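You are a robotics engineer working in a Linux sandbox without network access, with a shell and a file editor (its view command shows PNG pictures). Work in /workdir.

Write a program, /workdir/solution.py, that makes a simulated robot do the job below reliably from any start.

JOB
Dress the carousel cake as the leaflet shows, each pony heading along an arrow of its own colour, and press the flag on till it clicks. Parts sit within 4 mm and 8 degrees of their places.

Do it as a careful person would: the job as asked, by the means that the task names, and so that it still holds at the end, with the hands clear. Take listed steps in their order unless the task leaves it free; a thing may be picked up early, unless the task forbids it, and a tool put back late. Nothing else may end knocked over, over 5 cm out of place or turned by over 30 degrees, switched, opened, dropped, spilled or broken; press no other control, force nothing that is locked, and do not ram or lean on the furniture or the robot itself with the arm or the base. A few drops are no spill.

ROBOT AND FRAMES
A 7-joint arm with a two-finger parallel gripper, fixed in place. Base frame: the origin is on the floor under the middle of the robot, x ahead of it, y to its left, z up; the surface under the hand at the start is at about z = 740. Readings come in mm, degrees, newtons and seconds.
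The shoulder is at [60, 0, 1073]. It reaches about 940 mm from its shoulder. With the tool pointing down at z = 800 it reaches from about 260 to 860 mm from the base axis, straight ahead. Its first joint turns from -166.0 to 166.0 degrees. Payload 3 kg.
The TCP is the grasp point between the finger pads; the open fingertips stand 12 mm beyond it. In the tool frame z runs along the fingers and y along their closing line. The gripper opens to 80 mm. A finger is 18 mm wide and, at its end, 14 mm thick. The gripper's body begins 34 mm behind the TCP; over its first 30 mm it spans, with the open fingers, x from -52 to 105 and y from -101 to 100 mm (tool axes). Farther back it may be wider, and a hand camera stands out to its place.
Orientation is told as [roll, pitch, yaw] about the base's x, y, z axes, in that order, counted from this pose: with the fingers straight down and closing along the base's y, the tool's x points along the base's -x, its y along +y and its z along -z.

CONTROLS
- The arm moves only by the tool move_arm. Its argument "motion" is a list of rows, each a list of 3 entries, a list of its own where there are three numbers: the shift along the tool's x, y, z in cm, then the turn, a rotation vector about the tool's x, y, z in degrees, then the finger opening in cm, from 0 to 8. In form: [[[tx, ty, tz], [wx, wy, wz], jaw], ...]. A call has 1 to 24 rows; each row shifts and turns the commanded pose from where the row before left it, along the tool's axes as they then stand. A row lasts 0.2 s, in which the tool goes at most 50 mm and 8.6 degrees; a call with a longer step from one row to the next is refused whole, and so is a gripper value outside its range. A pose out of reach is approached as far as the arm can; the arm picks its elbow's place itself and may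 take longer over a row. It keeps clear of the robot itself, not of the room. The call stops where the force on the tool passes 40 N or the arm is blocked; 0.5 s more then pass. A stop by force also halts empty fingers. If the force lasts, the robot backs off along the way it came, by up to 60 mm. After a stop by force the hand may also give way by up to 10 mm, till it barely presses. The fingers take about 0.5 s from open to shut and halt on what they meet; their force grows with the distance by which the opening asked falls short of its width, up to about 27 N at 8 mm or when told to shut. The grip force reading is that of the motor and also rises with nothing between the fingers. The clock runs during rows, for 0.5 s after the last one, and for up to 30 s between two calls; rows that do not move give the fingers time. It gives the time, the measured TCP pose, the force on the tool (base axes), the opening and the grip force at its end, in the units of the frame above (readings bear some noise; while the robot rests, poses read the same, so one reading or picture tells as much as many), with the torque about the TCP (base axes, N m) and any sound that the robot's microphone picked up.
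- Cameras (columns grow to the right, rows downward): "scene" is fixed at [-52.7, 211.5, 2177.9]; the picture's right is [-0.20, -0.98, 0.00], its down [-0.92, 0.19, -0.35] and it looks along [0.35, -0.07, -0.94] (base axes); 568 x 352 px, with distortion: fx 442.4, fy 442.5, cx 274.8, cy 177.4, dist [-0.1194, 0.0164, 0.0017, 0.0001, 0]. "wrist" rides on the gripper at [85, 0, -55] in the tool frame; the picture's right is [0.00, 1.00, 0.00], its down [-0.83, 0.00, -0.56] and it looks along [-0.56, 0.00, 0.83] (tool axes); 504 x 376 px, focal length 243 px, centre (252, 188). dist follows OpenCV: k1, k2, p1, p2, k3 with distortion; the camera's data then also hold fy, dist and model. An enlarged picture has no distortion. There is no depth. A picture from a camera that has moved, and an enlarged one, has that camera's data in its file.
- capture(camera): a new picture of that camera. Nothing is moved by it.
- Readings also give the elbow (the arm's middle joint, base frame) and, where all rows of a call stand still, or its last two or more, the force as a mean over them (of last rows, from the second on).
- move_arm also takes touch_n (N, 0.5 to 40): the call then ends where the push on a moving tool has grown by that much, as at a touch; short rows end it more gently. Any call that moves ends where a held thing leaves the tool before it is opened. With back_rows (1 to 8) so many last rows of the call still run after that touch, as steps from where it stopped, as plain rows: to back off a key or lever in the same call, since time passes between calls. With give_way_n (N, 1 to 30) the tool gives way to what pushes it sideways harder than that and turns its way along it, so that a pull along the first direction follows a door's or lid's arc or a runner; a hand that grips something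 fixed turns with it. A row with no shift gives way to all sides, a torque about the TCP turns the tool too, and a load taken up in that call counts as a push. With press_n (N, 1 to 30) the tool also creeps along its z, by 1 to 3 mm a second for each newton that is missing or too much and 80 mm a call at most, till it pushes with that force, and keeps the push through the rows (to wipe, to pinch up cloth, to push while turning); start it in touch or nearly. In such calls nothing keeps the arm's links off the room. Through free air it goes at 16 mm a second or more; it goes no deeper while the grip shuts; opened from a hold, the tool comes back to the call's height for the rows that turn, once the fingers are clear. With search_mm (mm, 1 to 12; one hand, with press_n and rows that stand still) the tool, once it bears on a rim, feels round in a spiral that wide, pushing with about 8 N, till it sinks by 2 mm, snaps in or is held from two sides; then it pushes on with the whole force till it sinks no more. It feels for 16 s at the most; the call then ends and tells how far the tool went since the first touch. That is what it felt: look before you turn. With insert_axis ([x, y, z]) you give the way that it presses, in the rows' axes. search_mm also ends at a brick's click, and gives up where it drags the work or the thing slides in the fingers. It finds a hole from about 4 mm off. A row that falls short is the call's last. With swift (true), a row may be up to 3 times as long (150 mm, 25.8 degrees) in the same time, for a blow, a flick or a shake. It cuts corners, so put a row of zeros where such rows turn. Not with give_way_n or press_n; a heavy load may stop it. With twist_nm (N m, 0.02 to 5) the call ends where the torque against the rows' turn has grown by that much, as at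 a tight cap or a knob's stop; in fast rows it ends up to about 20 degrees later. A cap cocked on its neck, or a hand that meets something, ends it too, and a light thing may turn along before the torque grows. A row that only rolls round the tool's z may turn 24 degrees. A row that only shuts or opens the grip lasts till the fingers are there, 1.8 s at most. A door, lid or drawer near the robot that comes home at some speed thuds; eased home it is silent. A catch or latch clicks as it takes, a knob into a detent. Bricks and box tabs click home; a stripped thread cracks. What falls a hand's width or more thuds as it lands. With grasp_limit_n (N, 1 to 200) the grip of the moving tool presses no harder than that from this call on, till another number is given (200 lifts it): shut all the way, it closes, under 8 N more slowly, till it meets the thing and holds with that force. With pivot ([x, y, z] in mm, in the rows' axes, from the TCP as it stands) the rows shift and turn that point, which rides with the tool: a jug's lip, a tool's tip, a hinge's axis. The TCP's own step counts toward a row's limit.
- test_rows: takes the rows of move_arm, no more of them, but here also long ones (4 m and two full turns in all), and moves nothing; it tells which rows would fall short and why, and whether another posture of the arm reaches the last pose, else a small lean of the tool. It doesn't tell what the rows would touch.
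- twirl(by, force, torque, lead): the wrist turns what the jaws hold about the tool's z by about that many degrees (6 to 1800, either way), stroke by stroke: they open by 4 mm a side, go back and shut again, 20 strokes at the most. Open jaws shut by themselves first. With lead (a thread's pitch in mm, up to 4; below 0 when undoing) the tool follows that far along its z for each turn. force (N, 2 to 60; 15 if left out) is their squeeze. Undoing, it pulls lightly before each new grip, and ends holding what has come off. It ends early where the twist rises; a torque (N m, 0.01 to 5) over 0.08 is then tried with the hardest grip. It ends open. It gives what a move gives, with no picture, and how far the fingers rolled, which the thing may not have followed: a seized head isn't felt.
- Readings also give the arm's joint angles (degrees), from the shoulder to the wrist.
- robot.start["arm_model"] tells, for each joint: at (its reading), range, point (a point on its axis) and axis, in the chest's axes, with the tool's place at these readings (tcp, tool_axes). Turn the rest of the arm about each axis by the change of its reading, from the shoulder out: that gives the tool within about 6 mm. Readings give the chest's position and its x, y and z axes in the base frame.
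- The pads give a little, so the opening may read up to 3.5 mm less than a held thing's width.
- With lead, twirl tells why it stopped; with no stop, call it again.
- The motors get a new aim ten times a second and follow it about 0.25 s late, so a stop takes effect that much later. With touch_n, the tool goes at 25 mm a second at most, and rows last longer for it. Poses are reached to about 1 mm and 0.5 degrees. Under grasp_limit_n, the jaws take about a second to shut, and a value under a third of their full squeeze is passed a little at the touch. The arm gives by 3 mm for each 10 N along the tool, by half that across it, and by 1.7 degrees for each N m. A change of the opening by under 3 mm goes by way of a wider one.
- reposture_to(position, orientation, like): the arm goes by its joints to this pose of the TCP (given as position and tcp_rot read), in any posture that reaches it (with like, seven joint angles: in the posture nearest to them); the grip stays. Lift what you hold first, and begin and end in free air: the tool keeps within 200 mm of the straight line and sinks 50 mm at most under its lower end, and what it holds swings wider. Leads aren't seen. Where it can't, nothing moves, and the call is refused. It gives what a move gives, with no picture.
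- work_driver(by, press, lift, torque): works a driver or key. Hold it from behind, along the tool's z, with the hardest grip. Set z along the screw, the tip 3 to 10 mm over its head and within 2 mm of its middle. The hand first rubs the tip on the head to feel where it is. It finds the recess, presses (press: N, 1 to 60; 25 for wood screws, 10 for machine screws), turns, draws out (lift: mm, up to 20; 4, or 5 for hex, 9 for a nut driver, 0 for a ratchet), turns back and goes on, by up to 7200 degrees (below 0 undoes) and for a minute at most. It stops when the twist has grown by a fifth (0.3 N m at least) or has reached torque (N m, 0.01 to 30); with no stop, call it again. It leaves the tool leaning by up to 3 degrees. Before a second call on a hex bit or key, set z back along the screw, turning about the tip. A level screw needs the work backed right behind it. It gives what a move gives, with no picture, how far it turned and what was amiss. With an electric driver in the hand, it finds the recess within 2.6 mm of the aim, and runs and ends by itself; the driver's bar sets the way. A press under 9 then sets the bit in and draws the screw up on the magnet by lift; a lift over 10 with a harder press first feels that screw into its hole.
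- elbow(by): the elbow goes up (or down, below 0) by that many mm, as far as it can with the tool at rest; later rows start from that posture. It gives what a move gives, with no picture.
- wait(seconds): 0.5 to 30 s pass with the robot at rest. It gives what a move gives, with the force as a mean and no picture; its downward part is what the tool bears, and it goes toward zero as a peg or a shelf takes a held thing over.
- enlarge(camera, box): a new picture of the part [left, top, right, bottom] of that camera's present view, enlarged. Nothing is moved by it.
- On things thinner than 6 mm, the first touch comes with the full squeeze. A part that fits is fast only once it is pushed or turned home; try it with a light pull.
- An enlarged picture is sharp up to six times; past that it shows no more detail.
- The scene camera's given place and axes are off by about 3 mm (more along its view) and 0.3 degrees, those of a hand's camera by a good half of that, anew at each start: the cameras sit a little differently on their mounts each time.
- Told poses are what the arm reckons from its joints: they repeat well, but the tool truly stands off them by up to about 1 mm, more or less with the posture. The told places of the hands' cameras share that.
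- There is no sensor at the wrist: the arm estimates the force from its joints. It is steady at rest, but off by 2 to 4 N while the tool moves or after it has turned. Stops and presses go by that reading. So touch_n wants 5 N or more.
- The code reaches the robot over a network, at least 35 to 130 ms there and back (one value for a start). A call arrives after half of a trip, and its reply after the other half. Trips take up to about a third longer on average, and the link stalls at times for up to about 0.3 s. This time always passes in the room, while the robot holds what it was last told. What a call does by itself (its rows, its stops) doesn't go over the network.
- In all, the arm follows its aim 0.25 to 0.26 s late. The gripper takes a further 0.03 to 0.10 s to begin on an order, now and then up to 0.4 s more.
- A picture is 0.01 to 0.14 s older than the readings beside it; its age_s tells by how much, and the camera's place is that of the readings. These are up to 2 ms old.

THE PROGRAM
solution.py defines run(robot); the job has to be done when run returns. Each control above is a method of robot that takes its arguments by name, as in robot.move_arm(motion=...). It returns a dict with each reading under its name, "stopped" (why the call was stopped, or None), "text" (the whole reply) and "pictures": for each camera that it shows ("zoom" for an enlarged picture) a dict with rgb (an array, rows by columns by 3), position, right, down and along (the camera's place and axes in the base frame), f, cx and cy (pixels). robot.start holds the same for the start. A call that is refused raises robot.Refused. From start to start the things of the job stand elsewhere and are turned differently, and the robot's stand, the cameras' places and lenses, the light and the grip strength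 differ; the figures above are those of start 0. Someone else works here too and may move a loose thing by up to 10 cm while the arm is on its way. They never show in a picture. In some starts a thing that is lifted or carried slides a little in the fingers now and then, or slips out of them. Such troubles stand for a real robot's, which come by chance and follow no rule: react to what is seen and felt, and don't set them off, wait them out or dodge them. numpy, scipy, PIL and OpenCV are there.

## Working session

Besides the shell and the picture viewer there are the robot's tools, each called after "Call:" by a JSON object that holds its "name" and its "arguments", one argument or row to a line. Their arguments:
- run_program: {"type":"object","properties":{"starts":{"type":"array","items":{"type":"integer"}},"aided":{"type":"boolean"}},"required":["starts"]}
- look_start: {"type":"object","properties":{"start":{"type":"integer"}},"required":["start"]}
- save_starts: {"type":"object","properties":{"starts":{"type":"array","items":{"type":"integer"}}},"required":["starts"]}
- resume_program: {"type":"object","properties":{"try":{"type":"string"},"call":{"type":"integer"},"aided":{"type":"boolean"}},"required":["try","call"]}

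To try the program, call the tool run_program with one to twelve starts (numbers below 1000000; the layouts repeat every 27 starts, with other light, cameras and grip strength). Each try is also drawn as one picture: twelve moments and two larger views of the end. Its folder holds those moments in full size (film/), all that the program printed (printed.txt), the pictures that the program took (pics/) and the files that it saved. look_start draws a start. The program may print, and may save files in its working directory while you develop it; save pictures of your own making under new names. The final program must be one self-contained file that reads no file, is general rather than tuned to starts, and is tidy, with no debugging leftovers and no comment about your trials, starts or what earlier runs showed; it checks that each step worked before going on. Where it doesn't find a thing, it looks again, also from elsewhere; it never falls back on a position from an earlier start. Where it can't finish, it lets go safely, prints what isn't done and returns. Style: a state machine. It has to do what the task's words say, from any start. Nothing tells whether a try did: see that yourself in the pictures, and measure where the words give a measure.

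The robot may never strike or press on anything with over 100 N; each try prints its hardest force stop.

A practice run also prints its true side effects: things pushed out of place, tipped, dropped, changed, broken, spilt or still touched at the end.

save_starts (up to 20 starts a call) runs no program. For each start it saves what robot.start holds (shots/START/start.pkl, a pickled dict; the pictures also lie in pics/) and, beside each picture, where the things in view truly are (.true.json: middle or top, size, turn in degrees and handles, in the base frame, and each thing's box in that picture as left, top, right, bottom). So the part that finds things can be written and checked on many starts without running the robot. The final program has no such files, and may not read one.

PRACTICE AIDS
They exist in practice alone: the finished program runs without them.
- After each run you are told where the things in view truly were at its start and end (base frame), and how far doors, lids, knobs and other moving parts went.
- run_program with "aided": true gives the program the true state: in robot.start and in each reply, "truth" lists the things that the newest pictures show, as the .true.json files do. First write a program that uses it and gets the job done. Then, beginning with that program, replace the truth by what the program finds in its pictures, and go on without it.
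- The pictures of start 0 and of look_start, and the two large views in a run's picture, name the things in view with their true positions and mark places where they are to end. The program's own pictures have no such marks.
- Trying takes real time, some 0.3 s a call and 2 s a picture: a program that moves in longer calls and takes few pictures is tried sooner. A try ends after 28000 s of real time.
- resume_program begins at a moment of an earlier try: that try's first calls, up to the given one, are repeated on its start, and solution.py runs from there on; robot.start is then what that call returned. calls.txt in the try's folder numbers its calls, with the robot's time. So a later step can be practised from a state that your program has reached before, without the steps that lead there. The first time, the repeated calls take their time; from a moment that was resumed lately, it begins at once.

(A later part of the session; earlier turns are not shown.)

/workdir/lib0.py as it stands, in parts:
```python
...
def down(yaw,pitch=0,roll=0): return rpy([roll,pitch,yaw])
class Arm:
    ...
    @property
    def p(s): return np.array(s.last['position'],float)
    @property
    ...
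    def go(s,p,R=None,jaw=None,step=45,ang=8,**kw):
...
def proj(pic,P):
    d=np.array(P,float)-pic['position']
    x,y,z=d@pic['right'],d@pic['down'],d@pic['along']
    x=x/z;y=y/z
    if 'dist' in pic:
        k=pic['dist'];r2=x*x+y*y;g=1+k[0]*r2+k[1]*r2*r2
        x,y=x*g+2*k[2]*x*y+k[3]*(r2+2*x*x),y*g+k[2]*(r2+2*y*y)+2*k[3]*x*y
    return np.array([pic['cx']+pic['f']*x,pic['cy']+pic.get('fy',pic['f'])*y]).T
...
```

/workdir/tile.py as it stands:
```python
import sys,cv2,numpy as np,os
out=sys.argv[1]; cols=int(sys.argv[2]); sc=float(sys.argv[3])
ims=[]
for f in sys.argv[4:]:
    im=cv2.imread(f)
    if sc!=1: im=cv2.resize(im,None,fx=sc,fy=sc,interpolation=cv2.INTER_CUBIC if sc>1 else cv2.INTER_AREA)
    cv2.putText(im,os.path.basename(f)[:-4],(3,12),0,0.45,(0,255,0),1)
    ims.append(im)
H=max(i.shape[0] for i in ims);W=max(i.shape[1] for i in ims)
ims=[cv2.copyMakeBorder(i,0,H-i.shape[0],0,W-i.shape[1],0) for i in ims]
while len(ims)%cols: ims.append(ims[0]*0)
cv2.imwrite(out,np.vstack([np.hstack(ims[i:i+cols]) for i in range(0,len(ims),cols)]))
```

Call:
{"name": "run_program", "arguments": {
  "starts": [13],
  "aided": true
}}

```text
start 13: the program ran to its end; ended at 27 s after 31 calls; force stops 0; side effects: none; picture: runs/006_start13/film.png
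truly, at the start (base frame, mm): iced cake middle [273.0, 376.0, 791.0], turned -45.0 degrees; pink pony biscuit middle [-59.0, 588.0, 782.0], turned -45.0 degrees; blue pony biscuit middle [59.0, 583.0, 782.0], turned -45.0 degrees; yellow pony biscuit middle [54.0, 701.0, 782.0], turned 135.0 degrees; pink pony biscuit middle [115.0, 639.0, 782.0], turned 135.0 degrees; blue pony biscuit middle [-3.0, 644.0, 782.0], turned -45.0 degrees; yellow pony biscuit middle [2.0, 526.0, 782.0], turned -45.0 degrees; candy stick middle [54.0, 475.0, 819.0], turned -45.0 degrees; candy stick middle [110.0, 531.0, 819.0], turned -45.0 degrees; candy stick middle [167.0, 588.0, 819.0], turned -45.0 degrees; candy stick middle [93.0, 436.0, 819.0], turned -45.0 degrees; candy stick middle [149.0, 492.0, 819.0], turned -45.0 degrees; candy stick middle [206.0, 549.0, 819.0], turned -45.0 degrees; centre pole middle [464.0, 309.0, 863.0], turned -45.0 degrees; striped canopy middle [494.0, 76.0, 788.0], turned 160.0 degrees; wooden bead middle [425.0, 239.0, 762.0], turned -98.0 degrees
truly, at the end (base frame, mm): iced cake middle [273.0, 376.0, 791.0], turned -45.0 degrees; pink pony biscuit middle [-59.0, 588.0, 782.0], turned -45.0 degrees; blue pony biscuit middle [59.0, 583.0, 782.0], turned -45.0 degrees; yellow pony biscuit middle [54.0, 701.0, 782.0], turned 135.0 degrees; pink pony biscuit middle [115.0, 639.0, 782.0], turned 135.0 degrees; blue pony biscuit middle [-3.0, 644.0, 782.0], turned -45.0 degrees; yellow pony biscuit middle [2.0, 526.0, 782.0], turned -45.0 degrees; candy stick middle [54.0, 475.0, 819.0], turned -45.0 degrees; candy stick middle [110.0, 531.0, 819.0], turned -45.0 degrees; candy stick middle [167.0, 588.0, 819.0], turned -45.0 degrees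; candy stick middle [93.0, 436.0, 819.0], turned -45.0 degrees; candy stick middle [149.0, 492.0, 819.0], turned -45.0 degrees; candy stick middle [206.0, 549.0, 819.0], turned -45.0 degrees; centre pole middle [464.0, 309.0, 863.0], turned -45.0 degrees; striped canopy middle [494.0, 76.0, 788.0], turned 160.0 degrees; wooden bead middle [425.0, 239.0, 762.0], turned -98.0 degrees
0.03] op 80.0 0.1 J [58.3, -40.8, -39.3, 142.6, -46.0, 91.7, -45.6] None t 8.4 1.7
go [ 420.  -20. 1100.] -> [419.4, -19.4, 1099.9] [0.0, 27.5, 82.5] F [0.2, -0.9, -0.9] T [0.25, 0.06, 0.07] op 80.0 0.1 J [58.2, -40.5, -39.3, 142.5, -45.7, 91.8, -45.3] None t 9.2 0.5
go [ 420.  -20. 1100.] -> [420.6, -20.7, 1100.3] [0.0, 27.5, 82.5] F [1.8, 0.6, -1.2] T [0.11, 0.28, -0.09] op 0.0 30.7 J [58.1, -40.5, -39.4, 142.3, -45.8, 91.8, -45.6] None t 10.6 0.8
go [ 420.  -20. 1100.] -> [419.4, -19.6, 1100.3] [-0.1, 28.0, 83.0] F [0.5, -0.9, -0.9] T [0.28, 0.09, 0.02] op 0.0 30.8 J [58.2, -40.5, -39.1, 142.6, -46.0, 92.0, -45.7] None t 11.4 1.0
go [ 350  250 1130] -> [349.8, 250.4, 1130.2] [-0.2, 0.0, 44.6] F [1.8, -0.8, 0.3] T [0.1, 0.2, 0.08] op 80.0 0.0 J [67.3, -34.3, -22.3, 140.3, -13.1, 72.3, 8.1] None t 13.6 1.3
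{'iced cake': [array([273., 376., 791.])], 'pink pony biscuit': [array([-59., 588., 782.]), array([115., 639., 782.])], 'blue pony biscuit': [array([ 59., 583., 782.]), array([ -3., 644., 782.])], 'yellow pony biscuit': [array([ 54., 701., 782.]), array([  2., 526., 782.])], 'candy stick': [array([ 54., 475., 819.]), array([110., 531., 819.]), array([167., 588., 819.]), array([ 93., 436., 819.]), array([149., 492., 819.]), array([206., 549., 819.])], 'centre pole': [array([464., 309., 863.])], 'striped canopy': [array([494.,  76., 788.])], 'wooden bead': [array([425., 239., 762.])]}
go [ -59.  488. 1100.] -> [-59.8, 484.8, 1102.1] [0.2, 0.1, 45.2] F [1.1, -0.5, -0.2] T [0.1, 0.09, 0.0] op 80.0 0.0 J [86.0, -10.0, 17.0, 124.8, 3.5, 64.7, 56.0] None t 16.5 1.6
go [-103.3  543.7  875.8] -> [-103.6, 544.0, 876.6] [0.3, -24.9, 45.1] F [1.9, -1.3, -0.5] T [0.12, 0.05, 0.25] op 80.0 0.1 J [96.4, 19.1, 12.9, 127.0, -52.7, 33.6, 107.7] None t 18.3 1.7
go [-103.6  544.  1126.6] -> [-104.4, 543.6, 1126.6] [-0.2, -0.3, 44.8] F [1.4, 0.7, -1.0] T [0.04, 0.14, 0.09] op 80.0 0.1 J [83.9, 1.6, 23.3, 108.4, -1.1, 70.1, 62.8] None t 20.6 1.3
go [ 273.  376. 1100.] -> [274.0, 377.2, 1098.4] [0.4, 0.2, 45.1] F [0.7, 0.1, 0.5] T [0.05, 0.09, 0.13] op 80.0 0.2 J [67.7, -21.2, -6.8, 136.7, -2.3, 64.4, 17.2] None t 23.2 1.8
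go [286.6 389.6 961.5] -> [287.0, 389.1, 961.8] [-0.2, 25.0, 44.9] F [0.6, -1.3, -1.0] T [0.1, 0.08, 0.0] op 80.0 0.0 J [66.0, 5.8, -8.4, 125.9, 6.2, 73.0, 9.3] None t 24.6 1.6
go [ 273.  376. 1130.] -> [272.0, 376.4, 1130.0] [-0.3, 0.0, 44.7] F [3.0, 0.1, -0.9] T [0.06, 0.45, 0.09] op 80.0 0.0 J [67.6, -22.5, -6.1, 133.2, -2.8, 69.3, 18.2] None t 26.2 0.9
```

```bash
cd /workdir; ls runs/006_start13/pics/*.png | xargs -n1 basename | tr '\n' ' '; F=(runs/006_start13/pics/*zoom.png); python3 tile.py pics/t.png 3 1 ${F[@]:0:5} runs/006_start13/pics/01*wrist.png;  python3 tile.py pics/t2.png 3 1 ${F[@]:5} runs/006_start13/pics/02*wrist.png
```

```text
000_scene.png 000_wrist.png 005_zoom.png 006_zoom.png 009_zoom.png 010_zoom.png 014_zoom.png 015_wrist.png 020_wrist.png 021_zoom.png 022_zoom.png 023_zoom.png 028_wrist.png 029_zoom.png 030_zoom.png 032_zoom.png 033_zoom.png 034_zoom.png 035_zoom.png 
```

View /workdir/pics/t.png

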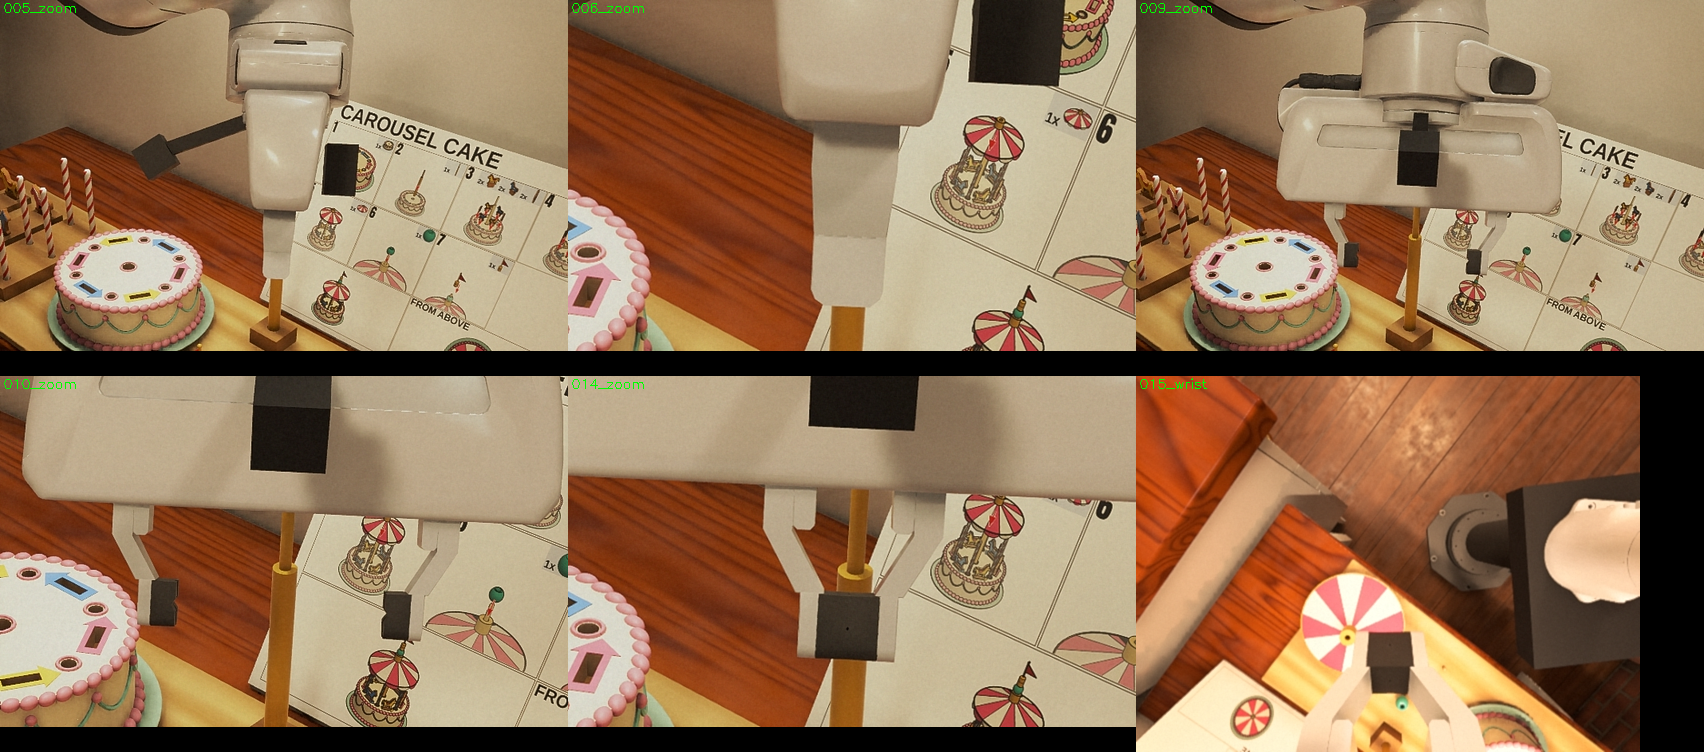

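View /workdir/pics/t2.png

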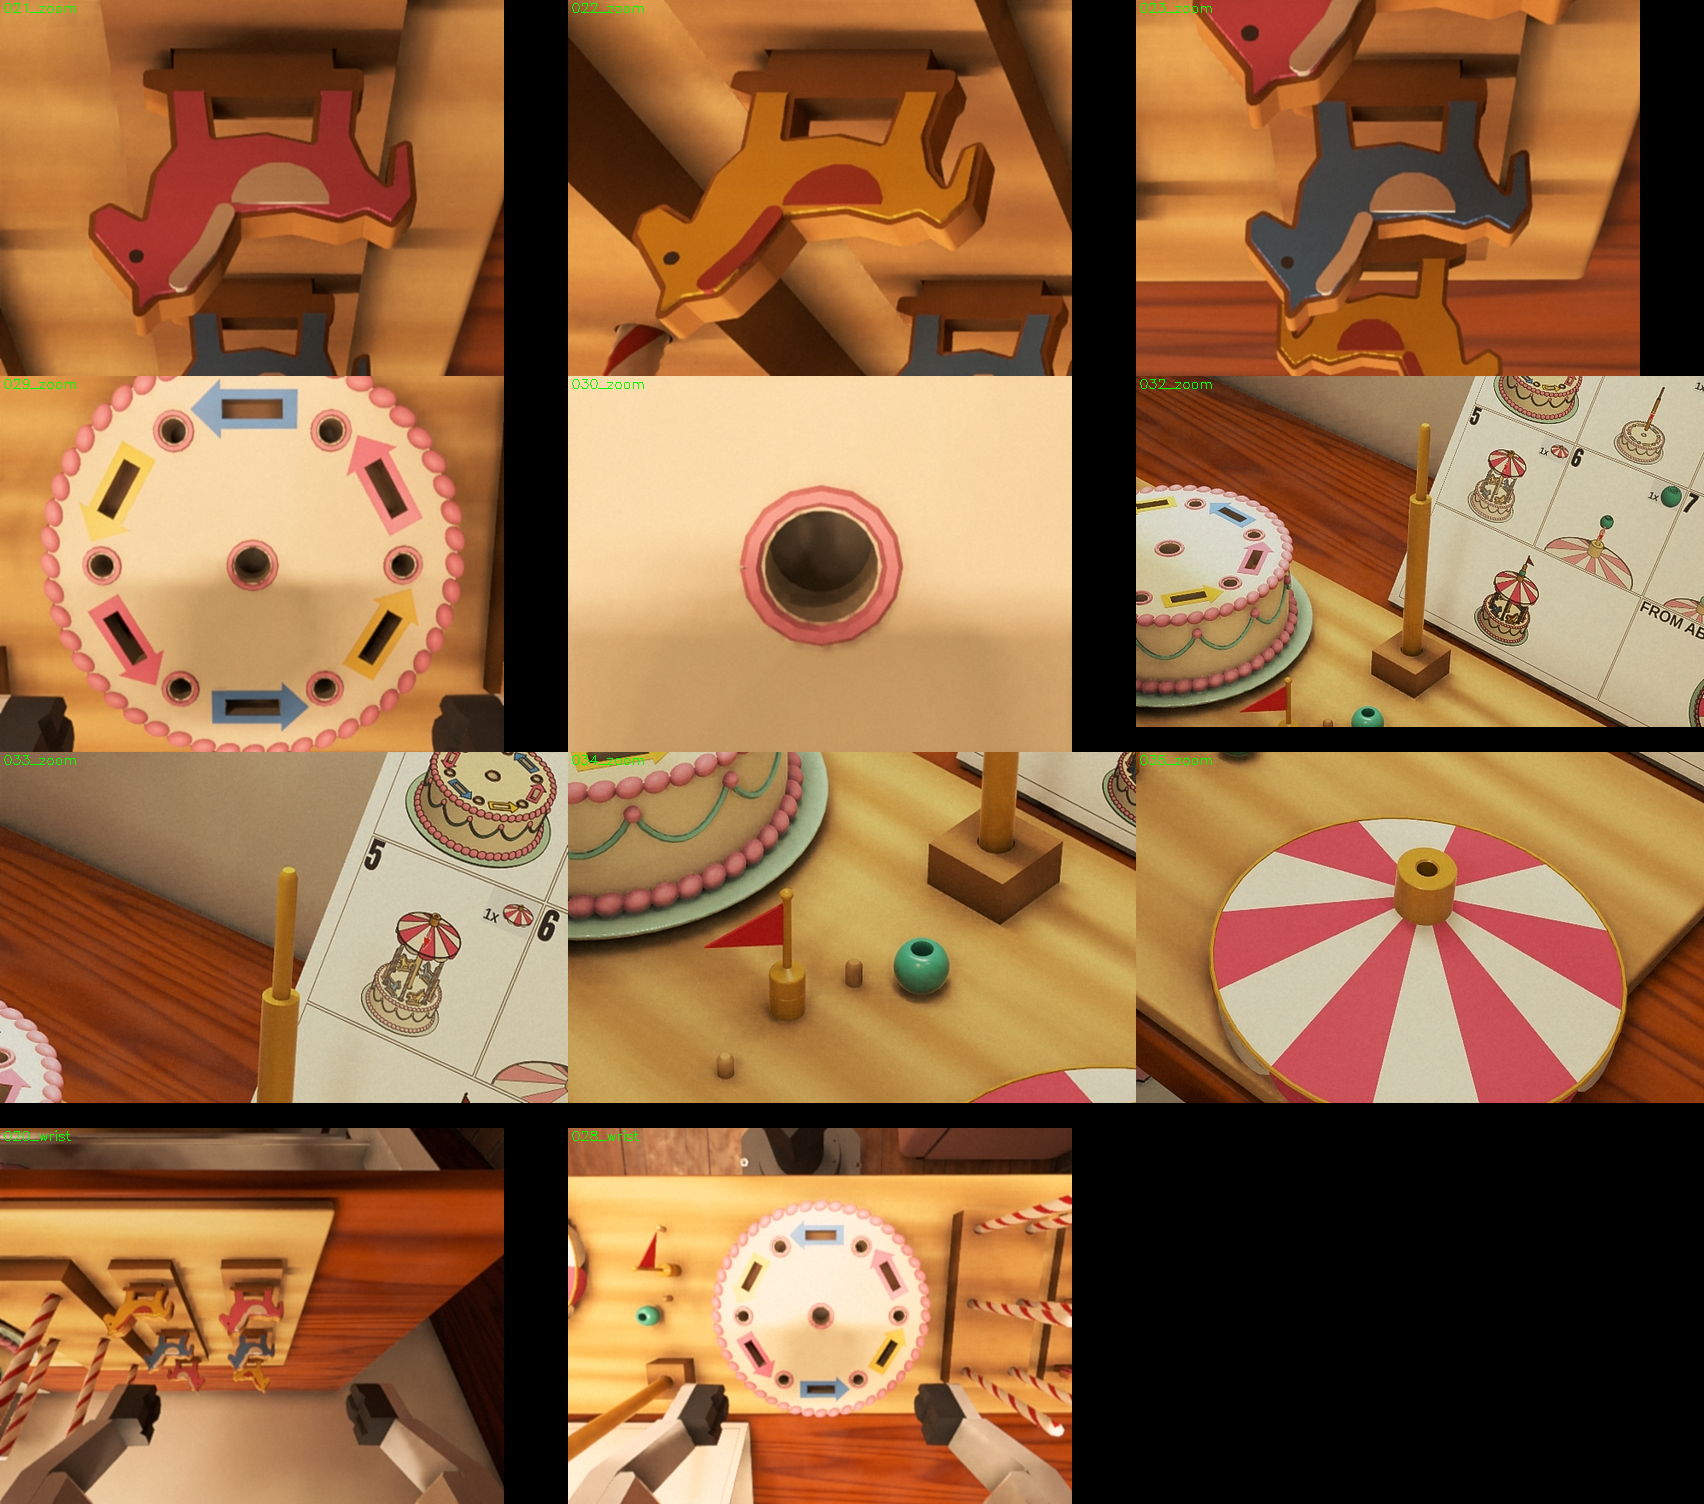

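```bash
cd /workdir; cat > dev.py <<'E'
import json,cv2,numpy as np
from lib0 import *
def load(f):
    f=f[:-4] if f.endswith('.png') else f
    d=json.load(open(f+'.json'))
    for k in ('position','right','down','along','dist'):
        if k in d: d[k]=np.array(d[k],float)
    d['rgb']=cv2.imread(f+'.png')[:,:,::-1].copy()
    return d
def rect(pic,o,u,v,ur,vr,s,grid=10):
    us=np.arange(ur[0],ur[1],1/s);vs=np.arange(vr[1],vr[0],-1/s)
    U,V=np.meshgrid(us,vs)
    P=np.array(o,float)+U[...,None]*np.array(u,float)+V[...,None]*np.array(v,float)
    q=proj(pic,P.reshape(-1,3)).reshape(U.shape+(2,)).astype(np.float32)-0.5
    im=cv2.remap(pic['rgb'][:,:,::-1].copy(),q[...,0],q[...,1],cv2.INTER_CUBIC)
    if grid:
        ov=im.copy()
        for g in range(int(np.ceil(ur[0]/grid))*grid,int(ur[1])+1,grid):
            x=int(round((g-ur[0])*s)); cv2.line(ov,(x,0),(x,im.shape[0]),(255,255,0),1)
        for g in range(int(np.ceil(vr[0]/grid))*grid,int(vr[1])+1,grid):
            y=int(round((vr[1]-g)*s)); cv2.line(ov,(0,y),(im.shape[1],y),(255,255,0),1)
        im=cv2.addWeighted(im,.7,ov,.3,0)
        for g in range(int(np.ceil(ur[0]/grid))*grid,int(ur[1])+1,grid):
            x=int(round((g-ur[0])*s)); cv2.putText(im,str(g),(x-8,10),0,.33,(255,255,255),1)
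        for g in range(int(np.ceil(vr[0]/grid))*grid,int(vr[1])+1,grid):
            y=int(round((vr[1]-g)*s)); cv2.putText(im,str(g),(0,y+3),0,.33,(255,255,255),1)
    return im
def hcat(ims):
    H=max(i.shape[0] for i in ims)
    return np.hstack([cv2.copyMakeBorder(i,0,H-i.shape[0],0,4,0) for i in ims])
def vcat(ims):
    W=max(i.shape[1] for i in ims)
    return np.vstack([cv2.copyMakeBorder(i,0,4,0,W-i.shape[1],0) for i in ims])
E
cat > m1.py <<'E'
from dev import *
D='runs/006_start13/pics/'
ex=np.array([1,1,0])/2**.5; ey=np.array([-1,1,0])/2**.5; ez=np.array([0,0,1.])
a=rect(load(D+'021_zoom'),np.array([-59,588,752])-4*ex,-ey,ez,(-32,32),(5,68),11,5)
b=rect(load(D+'029_zoom'),[273,376,830],-ey,ex,(-110,110),(-110,110),4,10)
cv2.imwrite('pics/t.png',hcat([a,b]))
sc=load(D+'032_zoom')
def side(pic,c):
    v=np.array(c,float)-pic['position']; v[2]=0; v/=np.linalg.norm(v); return np.array([v[1],-v[0],0])
c=[464,309,752]
a=rect(sc,c,side(sc,c),ez,(-35,35),(-20,235),3.5,10)
p=load(D+'033_zoom')
a2=rect(p,c,side(sc,c),ez,(-20,20),(140,235),9,5)
P=np.array([420.,-20,1100]); v=P+[0,0,50]-sc['position']; v/=np.linalg.norm(v)
z=np.array([0,0,-1.]); z-=v*(z@v); z/=np.linalg.norm(z)
b=rect(load(D+'005_zoom'),P,np.cross(v,z),-z,(-70,115),(-20,190),2.6,10)
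c=rect(load(D+'009_zoom'),P,np.cross(z,-v),-z,(-115,115),(-20,190),2.6,10)
d=rect(load(D+'014_zoom'),P,np.cross(z,-v),-z,(-45,45),(-18,42),5.5,5)
cv2.imwrite('pics/t2.png',hcat([a,a2,vcat([b,d]),c]))
E
python3 m1.py
```

```text
(no output)
```

View /workdir/pics/t.png

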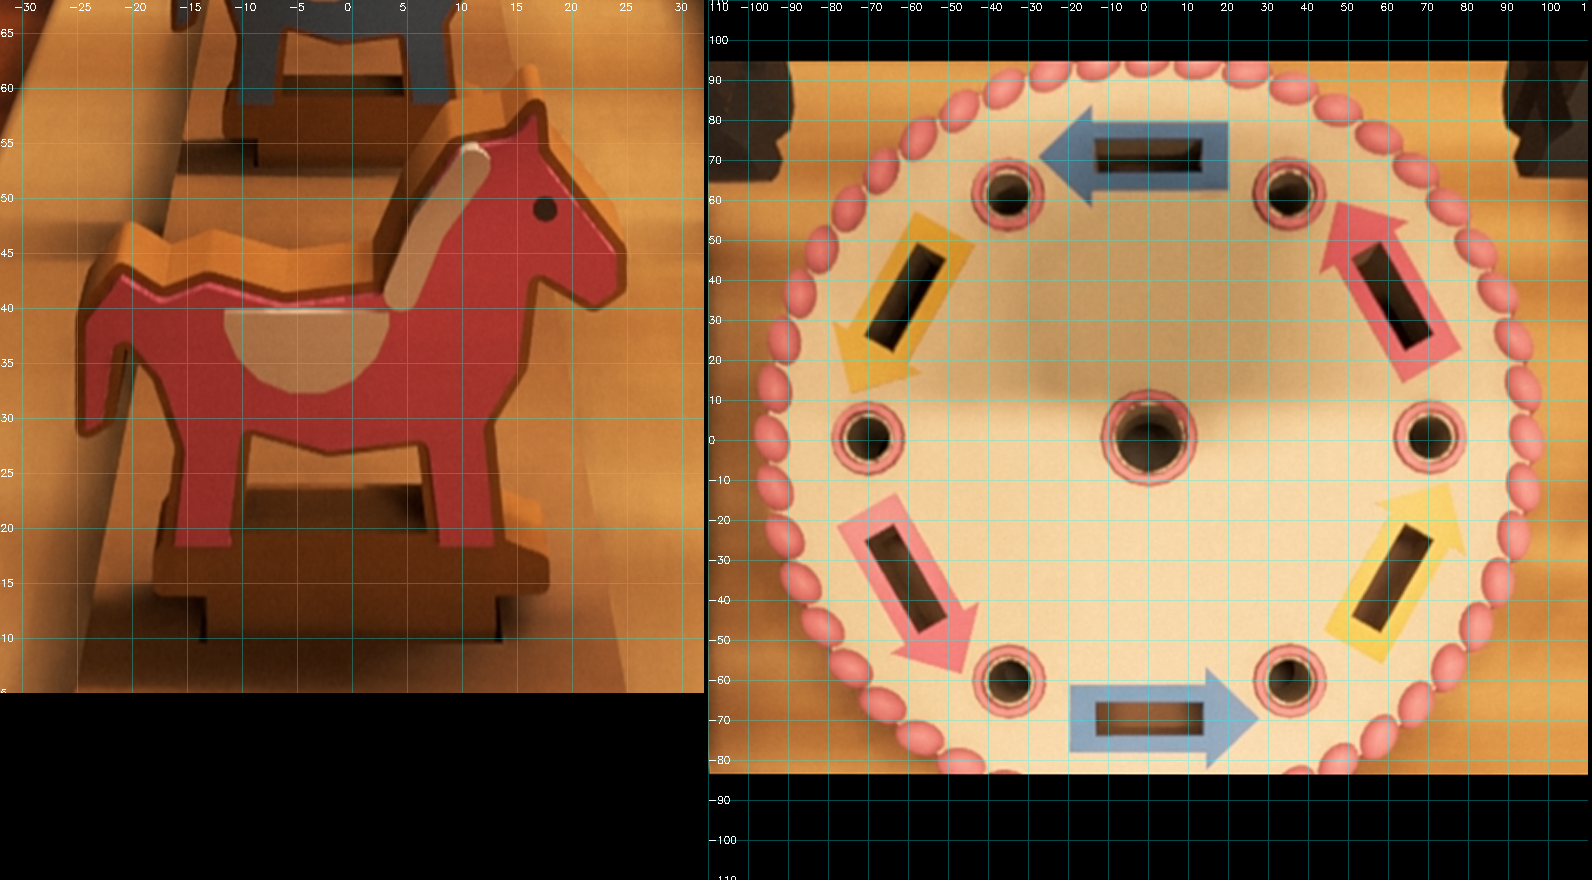

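View /workdir/pics/t2.png

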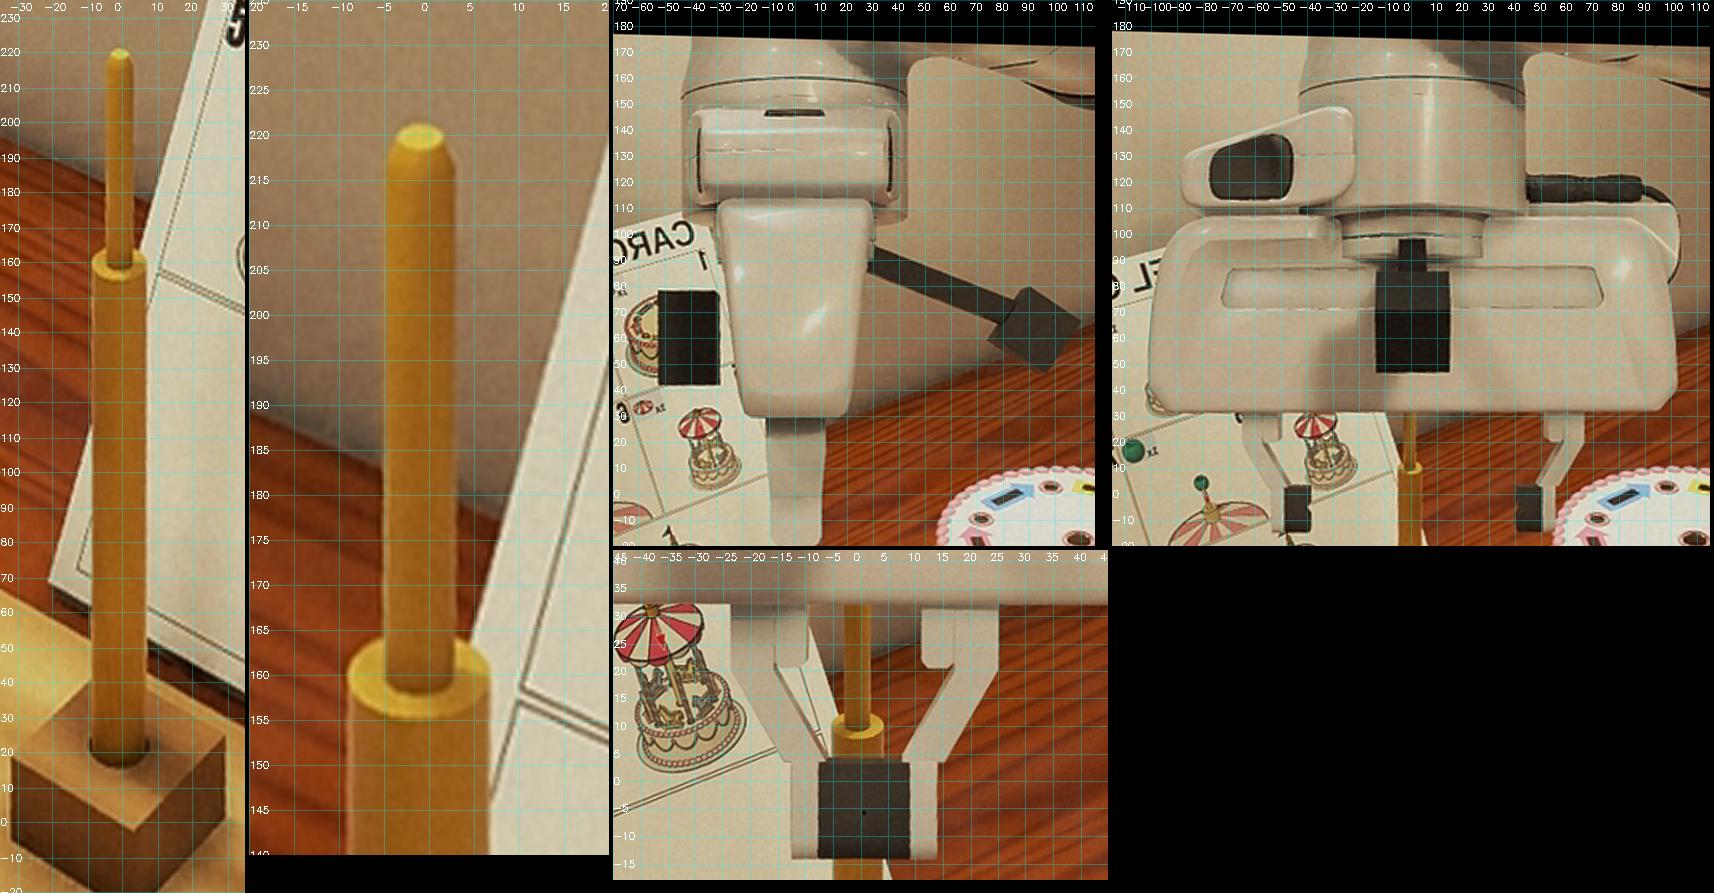

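```bash
cd /workdir; cat > body.py <<'E'
def run(robot):
    a=Arm(robot)
    def show(tag,L):
        a.last=L
        print(tag,L['position'],L['tcp_rot'],'F',L['wrist_force'],L['ft_torque'],'t',L['t'],L['joint angles'])
    Z=[[0,0,0],[0,0,0],8]
    a.go([420,150,1050],down(20))
    for i in range(3): show('wait',robot.wait(seconds=0.5))
    for i in range(3): show('zero',robot.move_arm(motion=[Z]))
    for d in (0.03,0.03,0.03,0.03,-0.03,-0.03,-0.03,-0.03,0.1,0.1,-0.1,-0.1):
        show('x %g'%d,robot.move_arm(motion=[[[d,0,0],[0,0,0],8]]))
    show('wait',robot.wait(seconds=1))
    for d in (0.03,0.03,0.03,-0.03,-0.03,-0.03):
        show('y %g'%d,robot.move_arm(motion=[[[0,d,0],[0,0,0],8],Z,Z,Z]))
    for d in (0.2,0.2,0.2,-0.2,-0.2,-0.2):
        show('ry %g'%d,robot.move_arm(motion=[[[0,0,0],[0,d,0],8],Z,Z,Z]))
    for i in range(4):
        show('down',robot.move_arm(motion=[[[0,0,.5],[0,0,0],8]]*4))
    for i in range(2):
        show('up',robot.move_arm(motion=[[[0,0,-4],[0,0,0],8]]*1+[Z]*5))
    for i in range(3):
        show('touch',robot.move_arm(motion=[[[0,0,.2],[0,0,0],8]]*5,touch_n=6))
    print(robot.test_rows(motion=[[[-50,0,0],[0,0,0],8]]))
E
cat lib0.py body.py > solution.py
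```

```text
(no output)
```

Call:
{"name": "run_program", "arguments": {
  "starts": [0]
}}

```text
start 0: the program ran to its end; ended at 47 s after 42 calls; force stops 0; side effects: none; picture: runs/007_start0/film.png
truly, at the start (base frame, mm): iced cake middle [415.0, 125.0, 791.0], turned -90.0 degrees; pink pony biscuit middle [330.0, 510.0, 782.0], turned -90.0 degrees; blue pony biscuit middle [410.0, 423.0, 782.0], turned -90.0 degrees; yellow pony biscuit middle [490.0, 510.0, 782.0], turned 90.0 degrees; pink pony biscuit middle [490.0, 423.0, 782.0], turned 90.0 degrees; blue pony biscuit middle [410.0, 510.0, 782.0], turned -90.0 degrees; yellow pony biscuit middle [330.0, 423.0, 782.0], turned -90.0 degrees; candy stick middle [330.0, 350.0, 819.0], turned -90.0 degrees; candy stick middle [410.0, 350.0, 819.0], turned -90.0 degrees; candy stick middle [490.0, 350.0, 819.0], turned -90.0 degrees; candy stick middle [330.0, 295.0, 819.0], turned -90.0 degrees; candy stick middle [410.0, 295.0, 819.0], turned -90.0 degrees; candy stick middle [490.0, 295.0, 819.0], turned -90.0 degrees; centre pole middle [502.0, -57.0, 863.0], turned -90.0 degrees; striped canopy middle [419.0, -235.0, 788.0], turned 76.0 degrees; wooden bead middle [404.0, -85.0, 762.0], turned 99.0 degrees
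truly, at the end (base frame, mm): iced cake middle [415.0, 125.0, 791.0], turned -90.0 degrees; pink pony biscuit middle [330.0, 510.0, 782.0], turned -90.0 degrees; blue pony biscuit middle [410.0, 423.0, 782.0], turned -90.0 degrees; yellow pony biscuit middle [490.0, 510.0, 782.0], turned 90.0 degrees; pink pony biscuit middle [490.0, 423.0, 782.0], turned 90.0 degrees; blue pony biscuit middle [410.0, 510.0, 782.0], turned -90.0 degrees; yellow pony biscuit middle [330.0, 423.0, 782.0], turned -90.0 degrees; candy stick middle [330.0, 350.0, 819.0], turned -90.0 degrees; candy stick middle [410.0, 350.0, 819.0], turned -90.0 degrees; candy stick middle [490.0, 350.0, 819.0], turned -90.0 degrees; candy stick middle [330.0, 295.0, 819.0], turned -90.0 degrees; candy stick middle [410.0, 295.0, 819.0], turned -90.0 degrees; candy stick middle [490.0, 295.0, 819.0], turned -90.0 degrees; centre pole middle [502.0, -57.0, 863.0], turned -90.0 degrees; striped canopy middle [419.0, -235.0, 788.0], turned 76.0 degrees; wooden bead middle [404.0, -85.0, 762.0], turned 99.0 degrees
y -0.03 [419.8, 149.8, 1050.4] [-0.1, 0.1, 20.0] F [0.8, 0.6, 1.4] [0.04, -0.12, -0.06] t 25.6 [24.1, -26.4, -1.4, 148.6, -0.8, 57.9, 3.3]
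ry 0.2 [419.8, 149.8, 1050.3] [-0.1, 0.1, 20.0] F [1.0, 0.5, 1.5] [0.02, -0.08, -0.03] t 26.9 [24.1, -26.4, -1.4, 148.6, -0.8, 57.9, 3.3]
ry 0.2 [419.8, 149.8, 1050.4] [-0.1, 0.1, 20.0] F [1.1, 0.5, 1.8] [0.02, -0.03, -0.05] t 28.3 [24.1, -26.4, -1.4, 148.6, -0.8, 57.9, 3.3]
ry 0.2 [419.9, 149.8, 1050.4] [0.2, 0.6, 20.0] F [1.0, 1.0, 1.7] [-0.13, -0.01, -0.02] t 29.7 [24.2, -26.1, -1.6, 148.3, -0.5, 58.3, 3.0]
ry -0.2 [419.9, 149.8, 1050.4] [0.2, 0.6, 20.0] F [1.0, 1.0, 1.7] [-0.12, -0.02, -0.06] t 31.0 [24.2, -26.1, -1.6, 148.3, -0.5, 58.3, 3.0]
ry -0.2 [419.8, 149.8, 1050.4] [0.0, 0.1, 20.0] F [0.8, 0.5, 2.3] [-0.08, 0.0, -0.1] t 32.4 [24.1, -26.4, -1.4, 148.6, -0.8, 57.9, 3.3]
ry -0.2 [419.8, 149.8, 1050.4] [0.0, 0.1, 20.0] F [0.8, 0.5, 2.4] [-0.08, -0.01, -0.09] t 33.8 [24.1, -26.4, -1.4, 148.6, -0.8, 57.9, 3.3]
down [420.0, 149.9, 1029.7] [0.0, 0.2, 20.0] F [1.0, 0.9, 2.7] [-0.09, 0.01, 0.21] t 35.1 [24.0, -24.7, -1.4, 150.5, -0.8, 54.4, 3.2]
down [420.3, 149.9, 1010.5] [0.0, 0.2, 20.0] F [1.3, 0.7, 2.1] [-0.04, -0.15, 0.03] t 36.5 [24.0, -22.9, -1.4, 152.1, -0.7, 51.0, 3.2]
down [419.8, 150.3, 990.1] [0.0, 0.1, 20.0] F [1.1, 0.1, 2.7] [0.08, 0.06, 0.02] t 37.9 [23.9, -20.9, -1.3, 153.6, -0.7, 47.4, 3.2]
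down [420.1, 150.3, 970.0] [0.0, 0.2, 20.0] F [0.7, 1.4, 1.7] [-0.1, -0.09, 0.1] t 39.2 [23.9, -18.4, -1.3, 154.9, -0.6, 43.7, 3.1]
up [419.9, 150.3, 1009.9] [0.0, 0.1, 20.0] F [1.6, 0.0, 1.1] [0.1, -0.01, 0.03] t 41.0 [23.7, -22.9, -1.1, 152.2, -0.6, 50.9, 3.1]
up [419.9, 150.2, 1049.9] [0.0, 0.1, 20.0] F [1.5, 0.5, 0.6] [0.02, -0.01, -0.09] t 42.7 [23.6, -26.3, -0.9, 148.6, -0.5, 57.8, 3.1]
touch [419.8, 150.4, 1040.1] [0.0, 0.1, 20.0] F [-0.1, -0.4, 0.4] [-0.06, 0.08, 0.17] t 44.3 [23.6, -25.5, -0.9, 149.6, -0.5, 56.1, 3.1]
touch [419.9, 150.4, 1029.8] [-0.1, 0.2, 20.0] F [0.0, -0.3, 0.7] [0.14, 0.05, 0.01] t 45.9 [23.5, -24.8, -0.8, 150.5, -0.5, 54.4, 3.1]
touch [420.2, 150.4, 1019.8] [0.0, 0.1, 20.0] F [0.7, 0.8, 0.7] [-0.04, -0.02, -0.01] t 47.4 [23.5, -23.8, -0.8, 151.3, -0.5, 52.7, 3.0]
{'stopped': None, 'text': 'would fall short: row 1 (row 1: the arm is stretched; short by 99.0 mm and 0.0 degrees; no clear posture reaches the last pose from here)', 'would fall short': 'row 1 (row 1: the arm is stretched; short by 99.0 mm and 0.0 degrees; no clear posture reaches the last pose from here)', 'pictures': {}}
```

```bash
cd /workdir; cat $(ls -d runs/* | tail -1)/printed.txt | cut -c1-400 | head -30
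```

```text
go [ 420  150 1050] -> [419.9, 150.0, 1050.4] [0.0, 0.2, 20.1] F [0.3, 0.8, 2.1] T [-0.08, -0.06, -0.11] op 79.9 0.2 J [24.2, -26.3, -1.5, 148.6, -0.8, 57.9, 3.2] None t 1.3 0.8
wait [419.8, 149.8, 1050.4] [-0.1, 0.1, 20.0] F [0.3, 0.7, 2.1] [-0.07, -0.05, -0.08] t 2.3 [24.1, -26.4, -1.5, 148.6, -0.8, 57.9, 3.3]
wait [419.8, 149.8, 1050.4] [-0.1, 0.1, 20.0] F [0.5, 0.5, 2.0] [-0.04, -0.03, -0.1] t 3.4 [24.1, -26.4, -1.5, 148.6, -0.8, 57.9, 3.3]
wait [419.8, 149.8, 1050.4] [-0.1, 0.1, 20.0] F [0.6, 0.6, 2.1] [-0.05, -0.01, -0.09] t 4.4 [24.1, -26.4, -1.5, 148.6, -0.8, 57.9, 3.3]
zero [419.8, 149.8, 1050.4] [-0.1, 0.1, 20.0] F [0.4, 0.8, 2.2] [-0.04, -0.07, -0.1] t 5.2 [24.1, -26.4, -1.5, 148.6, -0.8, 57.9, 3.3]
zero [419.8, 149.8, 1050.4] [-0.1, 0.1, 20.0] F [0.4, 0.7, 2.2] [-0.03, -0.09, -0.09] t 6.0 [24.1, -26.4, -1.5, 148.6, -0.8, 57.9, 3.3]
zero [419.8, 149.8, 1050.4] [-0.1, 0.1, 20.0] F [0.3, 0.7, 2.0] [-0.05, -0.12, -0.09] t 6.7 [24.1, -26.4, -1.5, 148.6, -0.8, 57.9, 3.3]
x 0.03 [419.8, 149.8, 1050.4] [-0.1, 0.1, 20.0] F [0.3, 0.7, 2.1] [-0.06, -0.11, -0.09] t 7.5 [24.1, -26.4, -1.5, 148.6, -0.8, 57.9, 3.3]
x 0.03 [419.8, 149.8, 1050.4] [-0.1, 0.1, 20.0] F [0.3, 0.6, 2.1] [-0.04, -0.09, -0.09] t 8.2 [24.1, -26.4, -1.5, 148.6, -0.8, 57.9, 3.3]
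x 0.03 [418.9, 150.0, 1050.3] [-0.1, 0.1, 20.0] F [0.7, 1.2, 1.8] [-0.12, -0.1, -0.16] t 9.0 [24.2, -26.6, -1.4, 148.8, -0.8, 57.9, 3.4]
x 0.03 [418.9, 150.0, 1050.4] [-0.1, 0.1, 20.0] F [0.9, 1.5, 1.8] [-0.16, -0.06, -0.1] t 9.8 [24.2, -26.6, -1.4, 148.8, -0.8, 57.9, 3.4]
x -0.03 [418.9, 150.0, 1050.4] [-0.1, 0.1, 20.0] F [0.9, 1.4, 1.7] [-0.14, -0.01, -0.1] t 10.5 [24.2, -26.6, -1.4, 148.8, -0.8, 57.9, 3.4]
x -0.03 [418.9, 150.0, 1050.4] [-0.1, 0.1, 20.0] F [0.9, 1.4, 1.6] [-0.15, -0.04, -0.12] t 11.3 [24.2, -26.6, -1.4, 148.8, -0.8, 57.9, 3.4]
x -0.03 [419.9, 149.6, 1050.4] [0.0, 0.1, 20.0] F [0.3, 1.2, 1.6] [-0.21, -0.17, -0.12] t 12.0 [24.1, -26.4, -1.5, 148.6, -0.8, 57.9, 3.3]
x -0.03 [419.8, 149.6, 1050.3] [-0.1, 0.1, 20.0] F [0.2, 1.0, 1.7] [-0.15, -0.15, -0.11] t 12.8 [24.1, -26.4, -1.4, 148.6, -0.8, 57.9, 3.3]
x 0.1 [418.8, 150.0, 1050.3] [-0.1, 0.1, 20.0] F [0.5, 0.4, 2.0] [-0.03, -0.18, -0.05] t 13.6 [24.2, -26.6, -1.4, 148.8, -0.8, 57.9, 3.4]
x 0.1 [418.5, 149.0, 1050.3] [0.0, 0.1, 20.0] F [1.0, 0.5, 1.4] [0.02, -0.05, -0.11] t 14.3 [24.1, -26.7, -1.5, 148.9, -0.8, 57.9, 3.3]
x -0.1 [419.0, 150.1, 1050.2] [-0.1, 0.1, 20.0] F [0.8, 0.3, 1.8] [0.1, -0.07, 0.0] t 15.1 [24.1, -26.5, -1.4, 148.8, -0.8, 57.9, 3.3]
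x -0.1 [420.1, 149.7, 1050.2] [0.0, 0.1, 20.0] F [0.7, 0.9, 1.7] [-0.07, -0.15, -0.01] t 15.9 [24.1, -26.4, -1.4, 148.6, -0.8, 57.9, 3.3]
wait [420.0, 149.7, 1050.2] [-0.1, 0.1, 20.0] F [0.6, 0.3, 1.5] [-0.01, -0.18, 0.03] t 17.4 [24.1, -26.4, -1.4, 148.6, -0.8, 57.9, 3.3]
y 0.03 [420.0, 149.7, 1050.2] [-0.1, 0.1, 20.0] F [0.8, 0.4, 1.5] [-0.02, -0.16, 0.02] t 18.8 [24.1, -26.4, -1.4, 148.6, -0.8, 57.9, 3.3]
y 0.03 [420.0, 150.9, 1050.0] [-0.1, 0.1, 20.0] F [0.8, 0.4, 1.6] [-0.08, -0.12, -0.03] t 20.1 [24.2, -26.3, -1.4, 148.5, -0.8, 57.8, 3.4]
y 0.03 [420.0, 150.9, 1050.1] [-0.1, 0.1, 20.0] F [0.7, 0.3, 1.5] [-0.01, -0.12, 0.01] t 21.5 [24.2, -26.3, -1.4, 148.5, -0.8, 57.8, 3.4]
y -0.03 [420.0, 150.9, 1050.1] [-0.1, 0.1, 20.0] F [0.8, 0.4, 1.6] [-0.03, -0.09, 0.01] t 22.9 [24.2, -26.3, -1.4, 148.5, -0.8, 57.8, 3.4]
y -0.03 [420.0, 150.9, 1050.0] [-0.1, 0.1, 20.0] F [0.7, 0.6, 1.6] [-0.04, -0.09, 0.02] t 24.2 [24.2, -26.3, -1.4, 148.5, -0.8, 57.8, 3.4]
y -0.03 [419.8, 149.8, 1050.4] [-0.1, 0.1, 20.0] F [0.8, 0.6, 1.4] [0.04, -0.12, -0.06] t 25.6 [24.1, -26.4, -1.4, 148.6, -0.8, 57.9, 3.3]
ry 0.2 [419.8, 149.8, 1050.3] [-0.1, 0.1, 20.0] F [1.0, 0.5, 1.5] [0.02, -0.08, -0.03] t 26.9 [24.1, -26.4, -1.4, 148.6, -0.8, 57.9, 3.3]
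ry 0.2 [419.8, 149.8, 1050.4] [-0.1, 0.1, 20.0] F [1.1, 0.5, 1.8] [0.02, -0.03, -0.05] t 28.3 [24.1, -26.4, -1.4, 148.6, -0.8, 57.9, 3.3]
ry 0.2 [419.9, 149.8, 1050.4] [0.2, 0.6, 20.0] F [1.0, 1.0, 1.7] [-0.13, -0.01, -0.02] t 29.7 [24.2, -26.1, -1.6, 148.3, -0.5, 58.3, 3.0]
ry -0.2 [419.9, 149.8, 1050.4] [0.2, 0.6, 20.0] F [1.0, 1.0, 1.7] [-0.12, -0.02, -0.06] t 31.0 [24.2, -26.1, -1.6, 148.3, -0.5, 58.3, 3.0]
```

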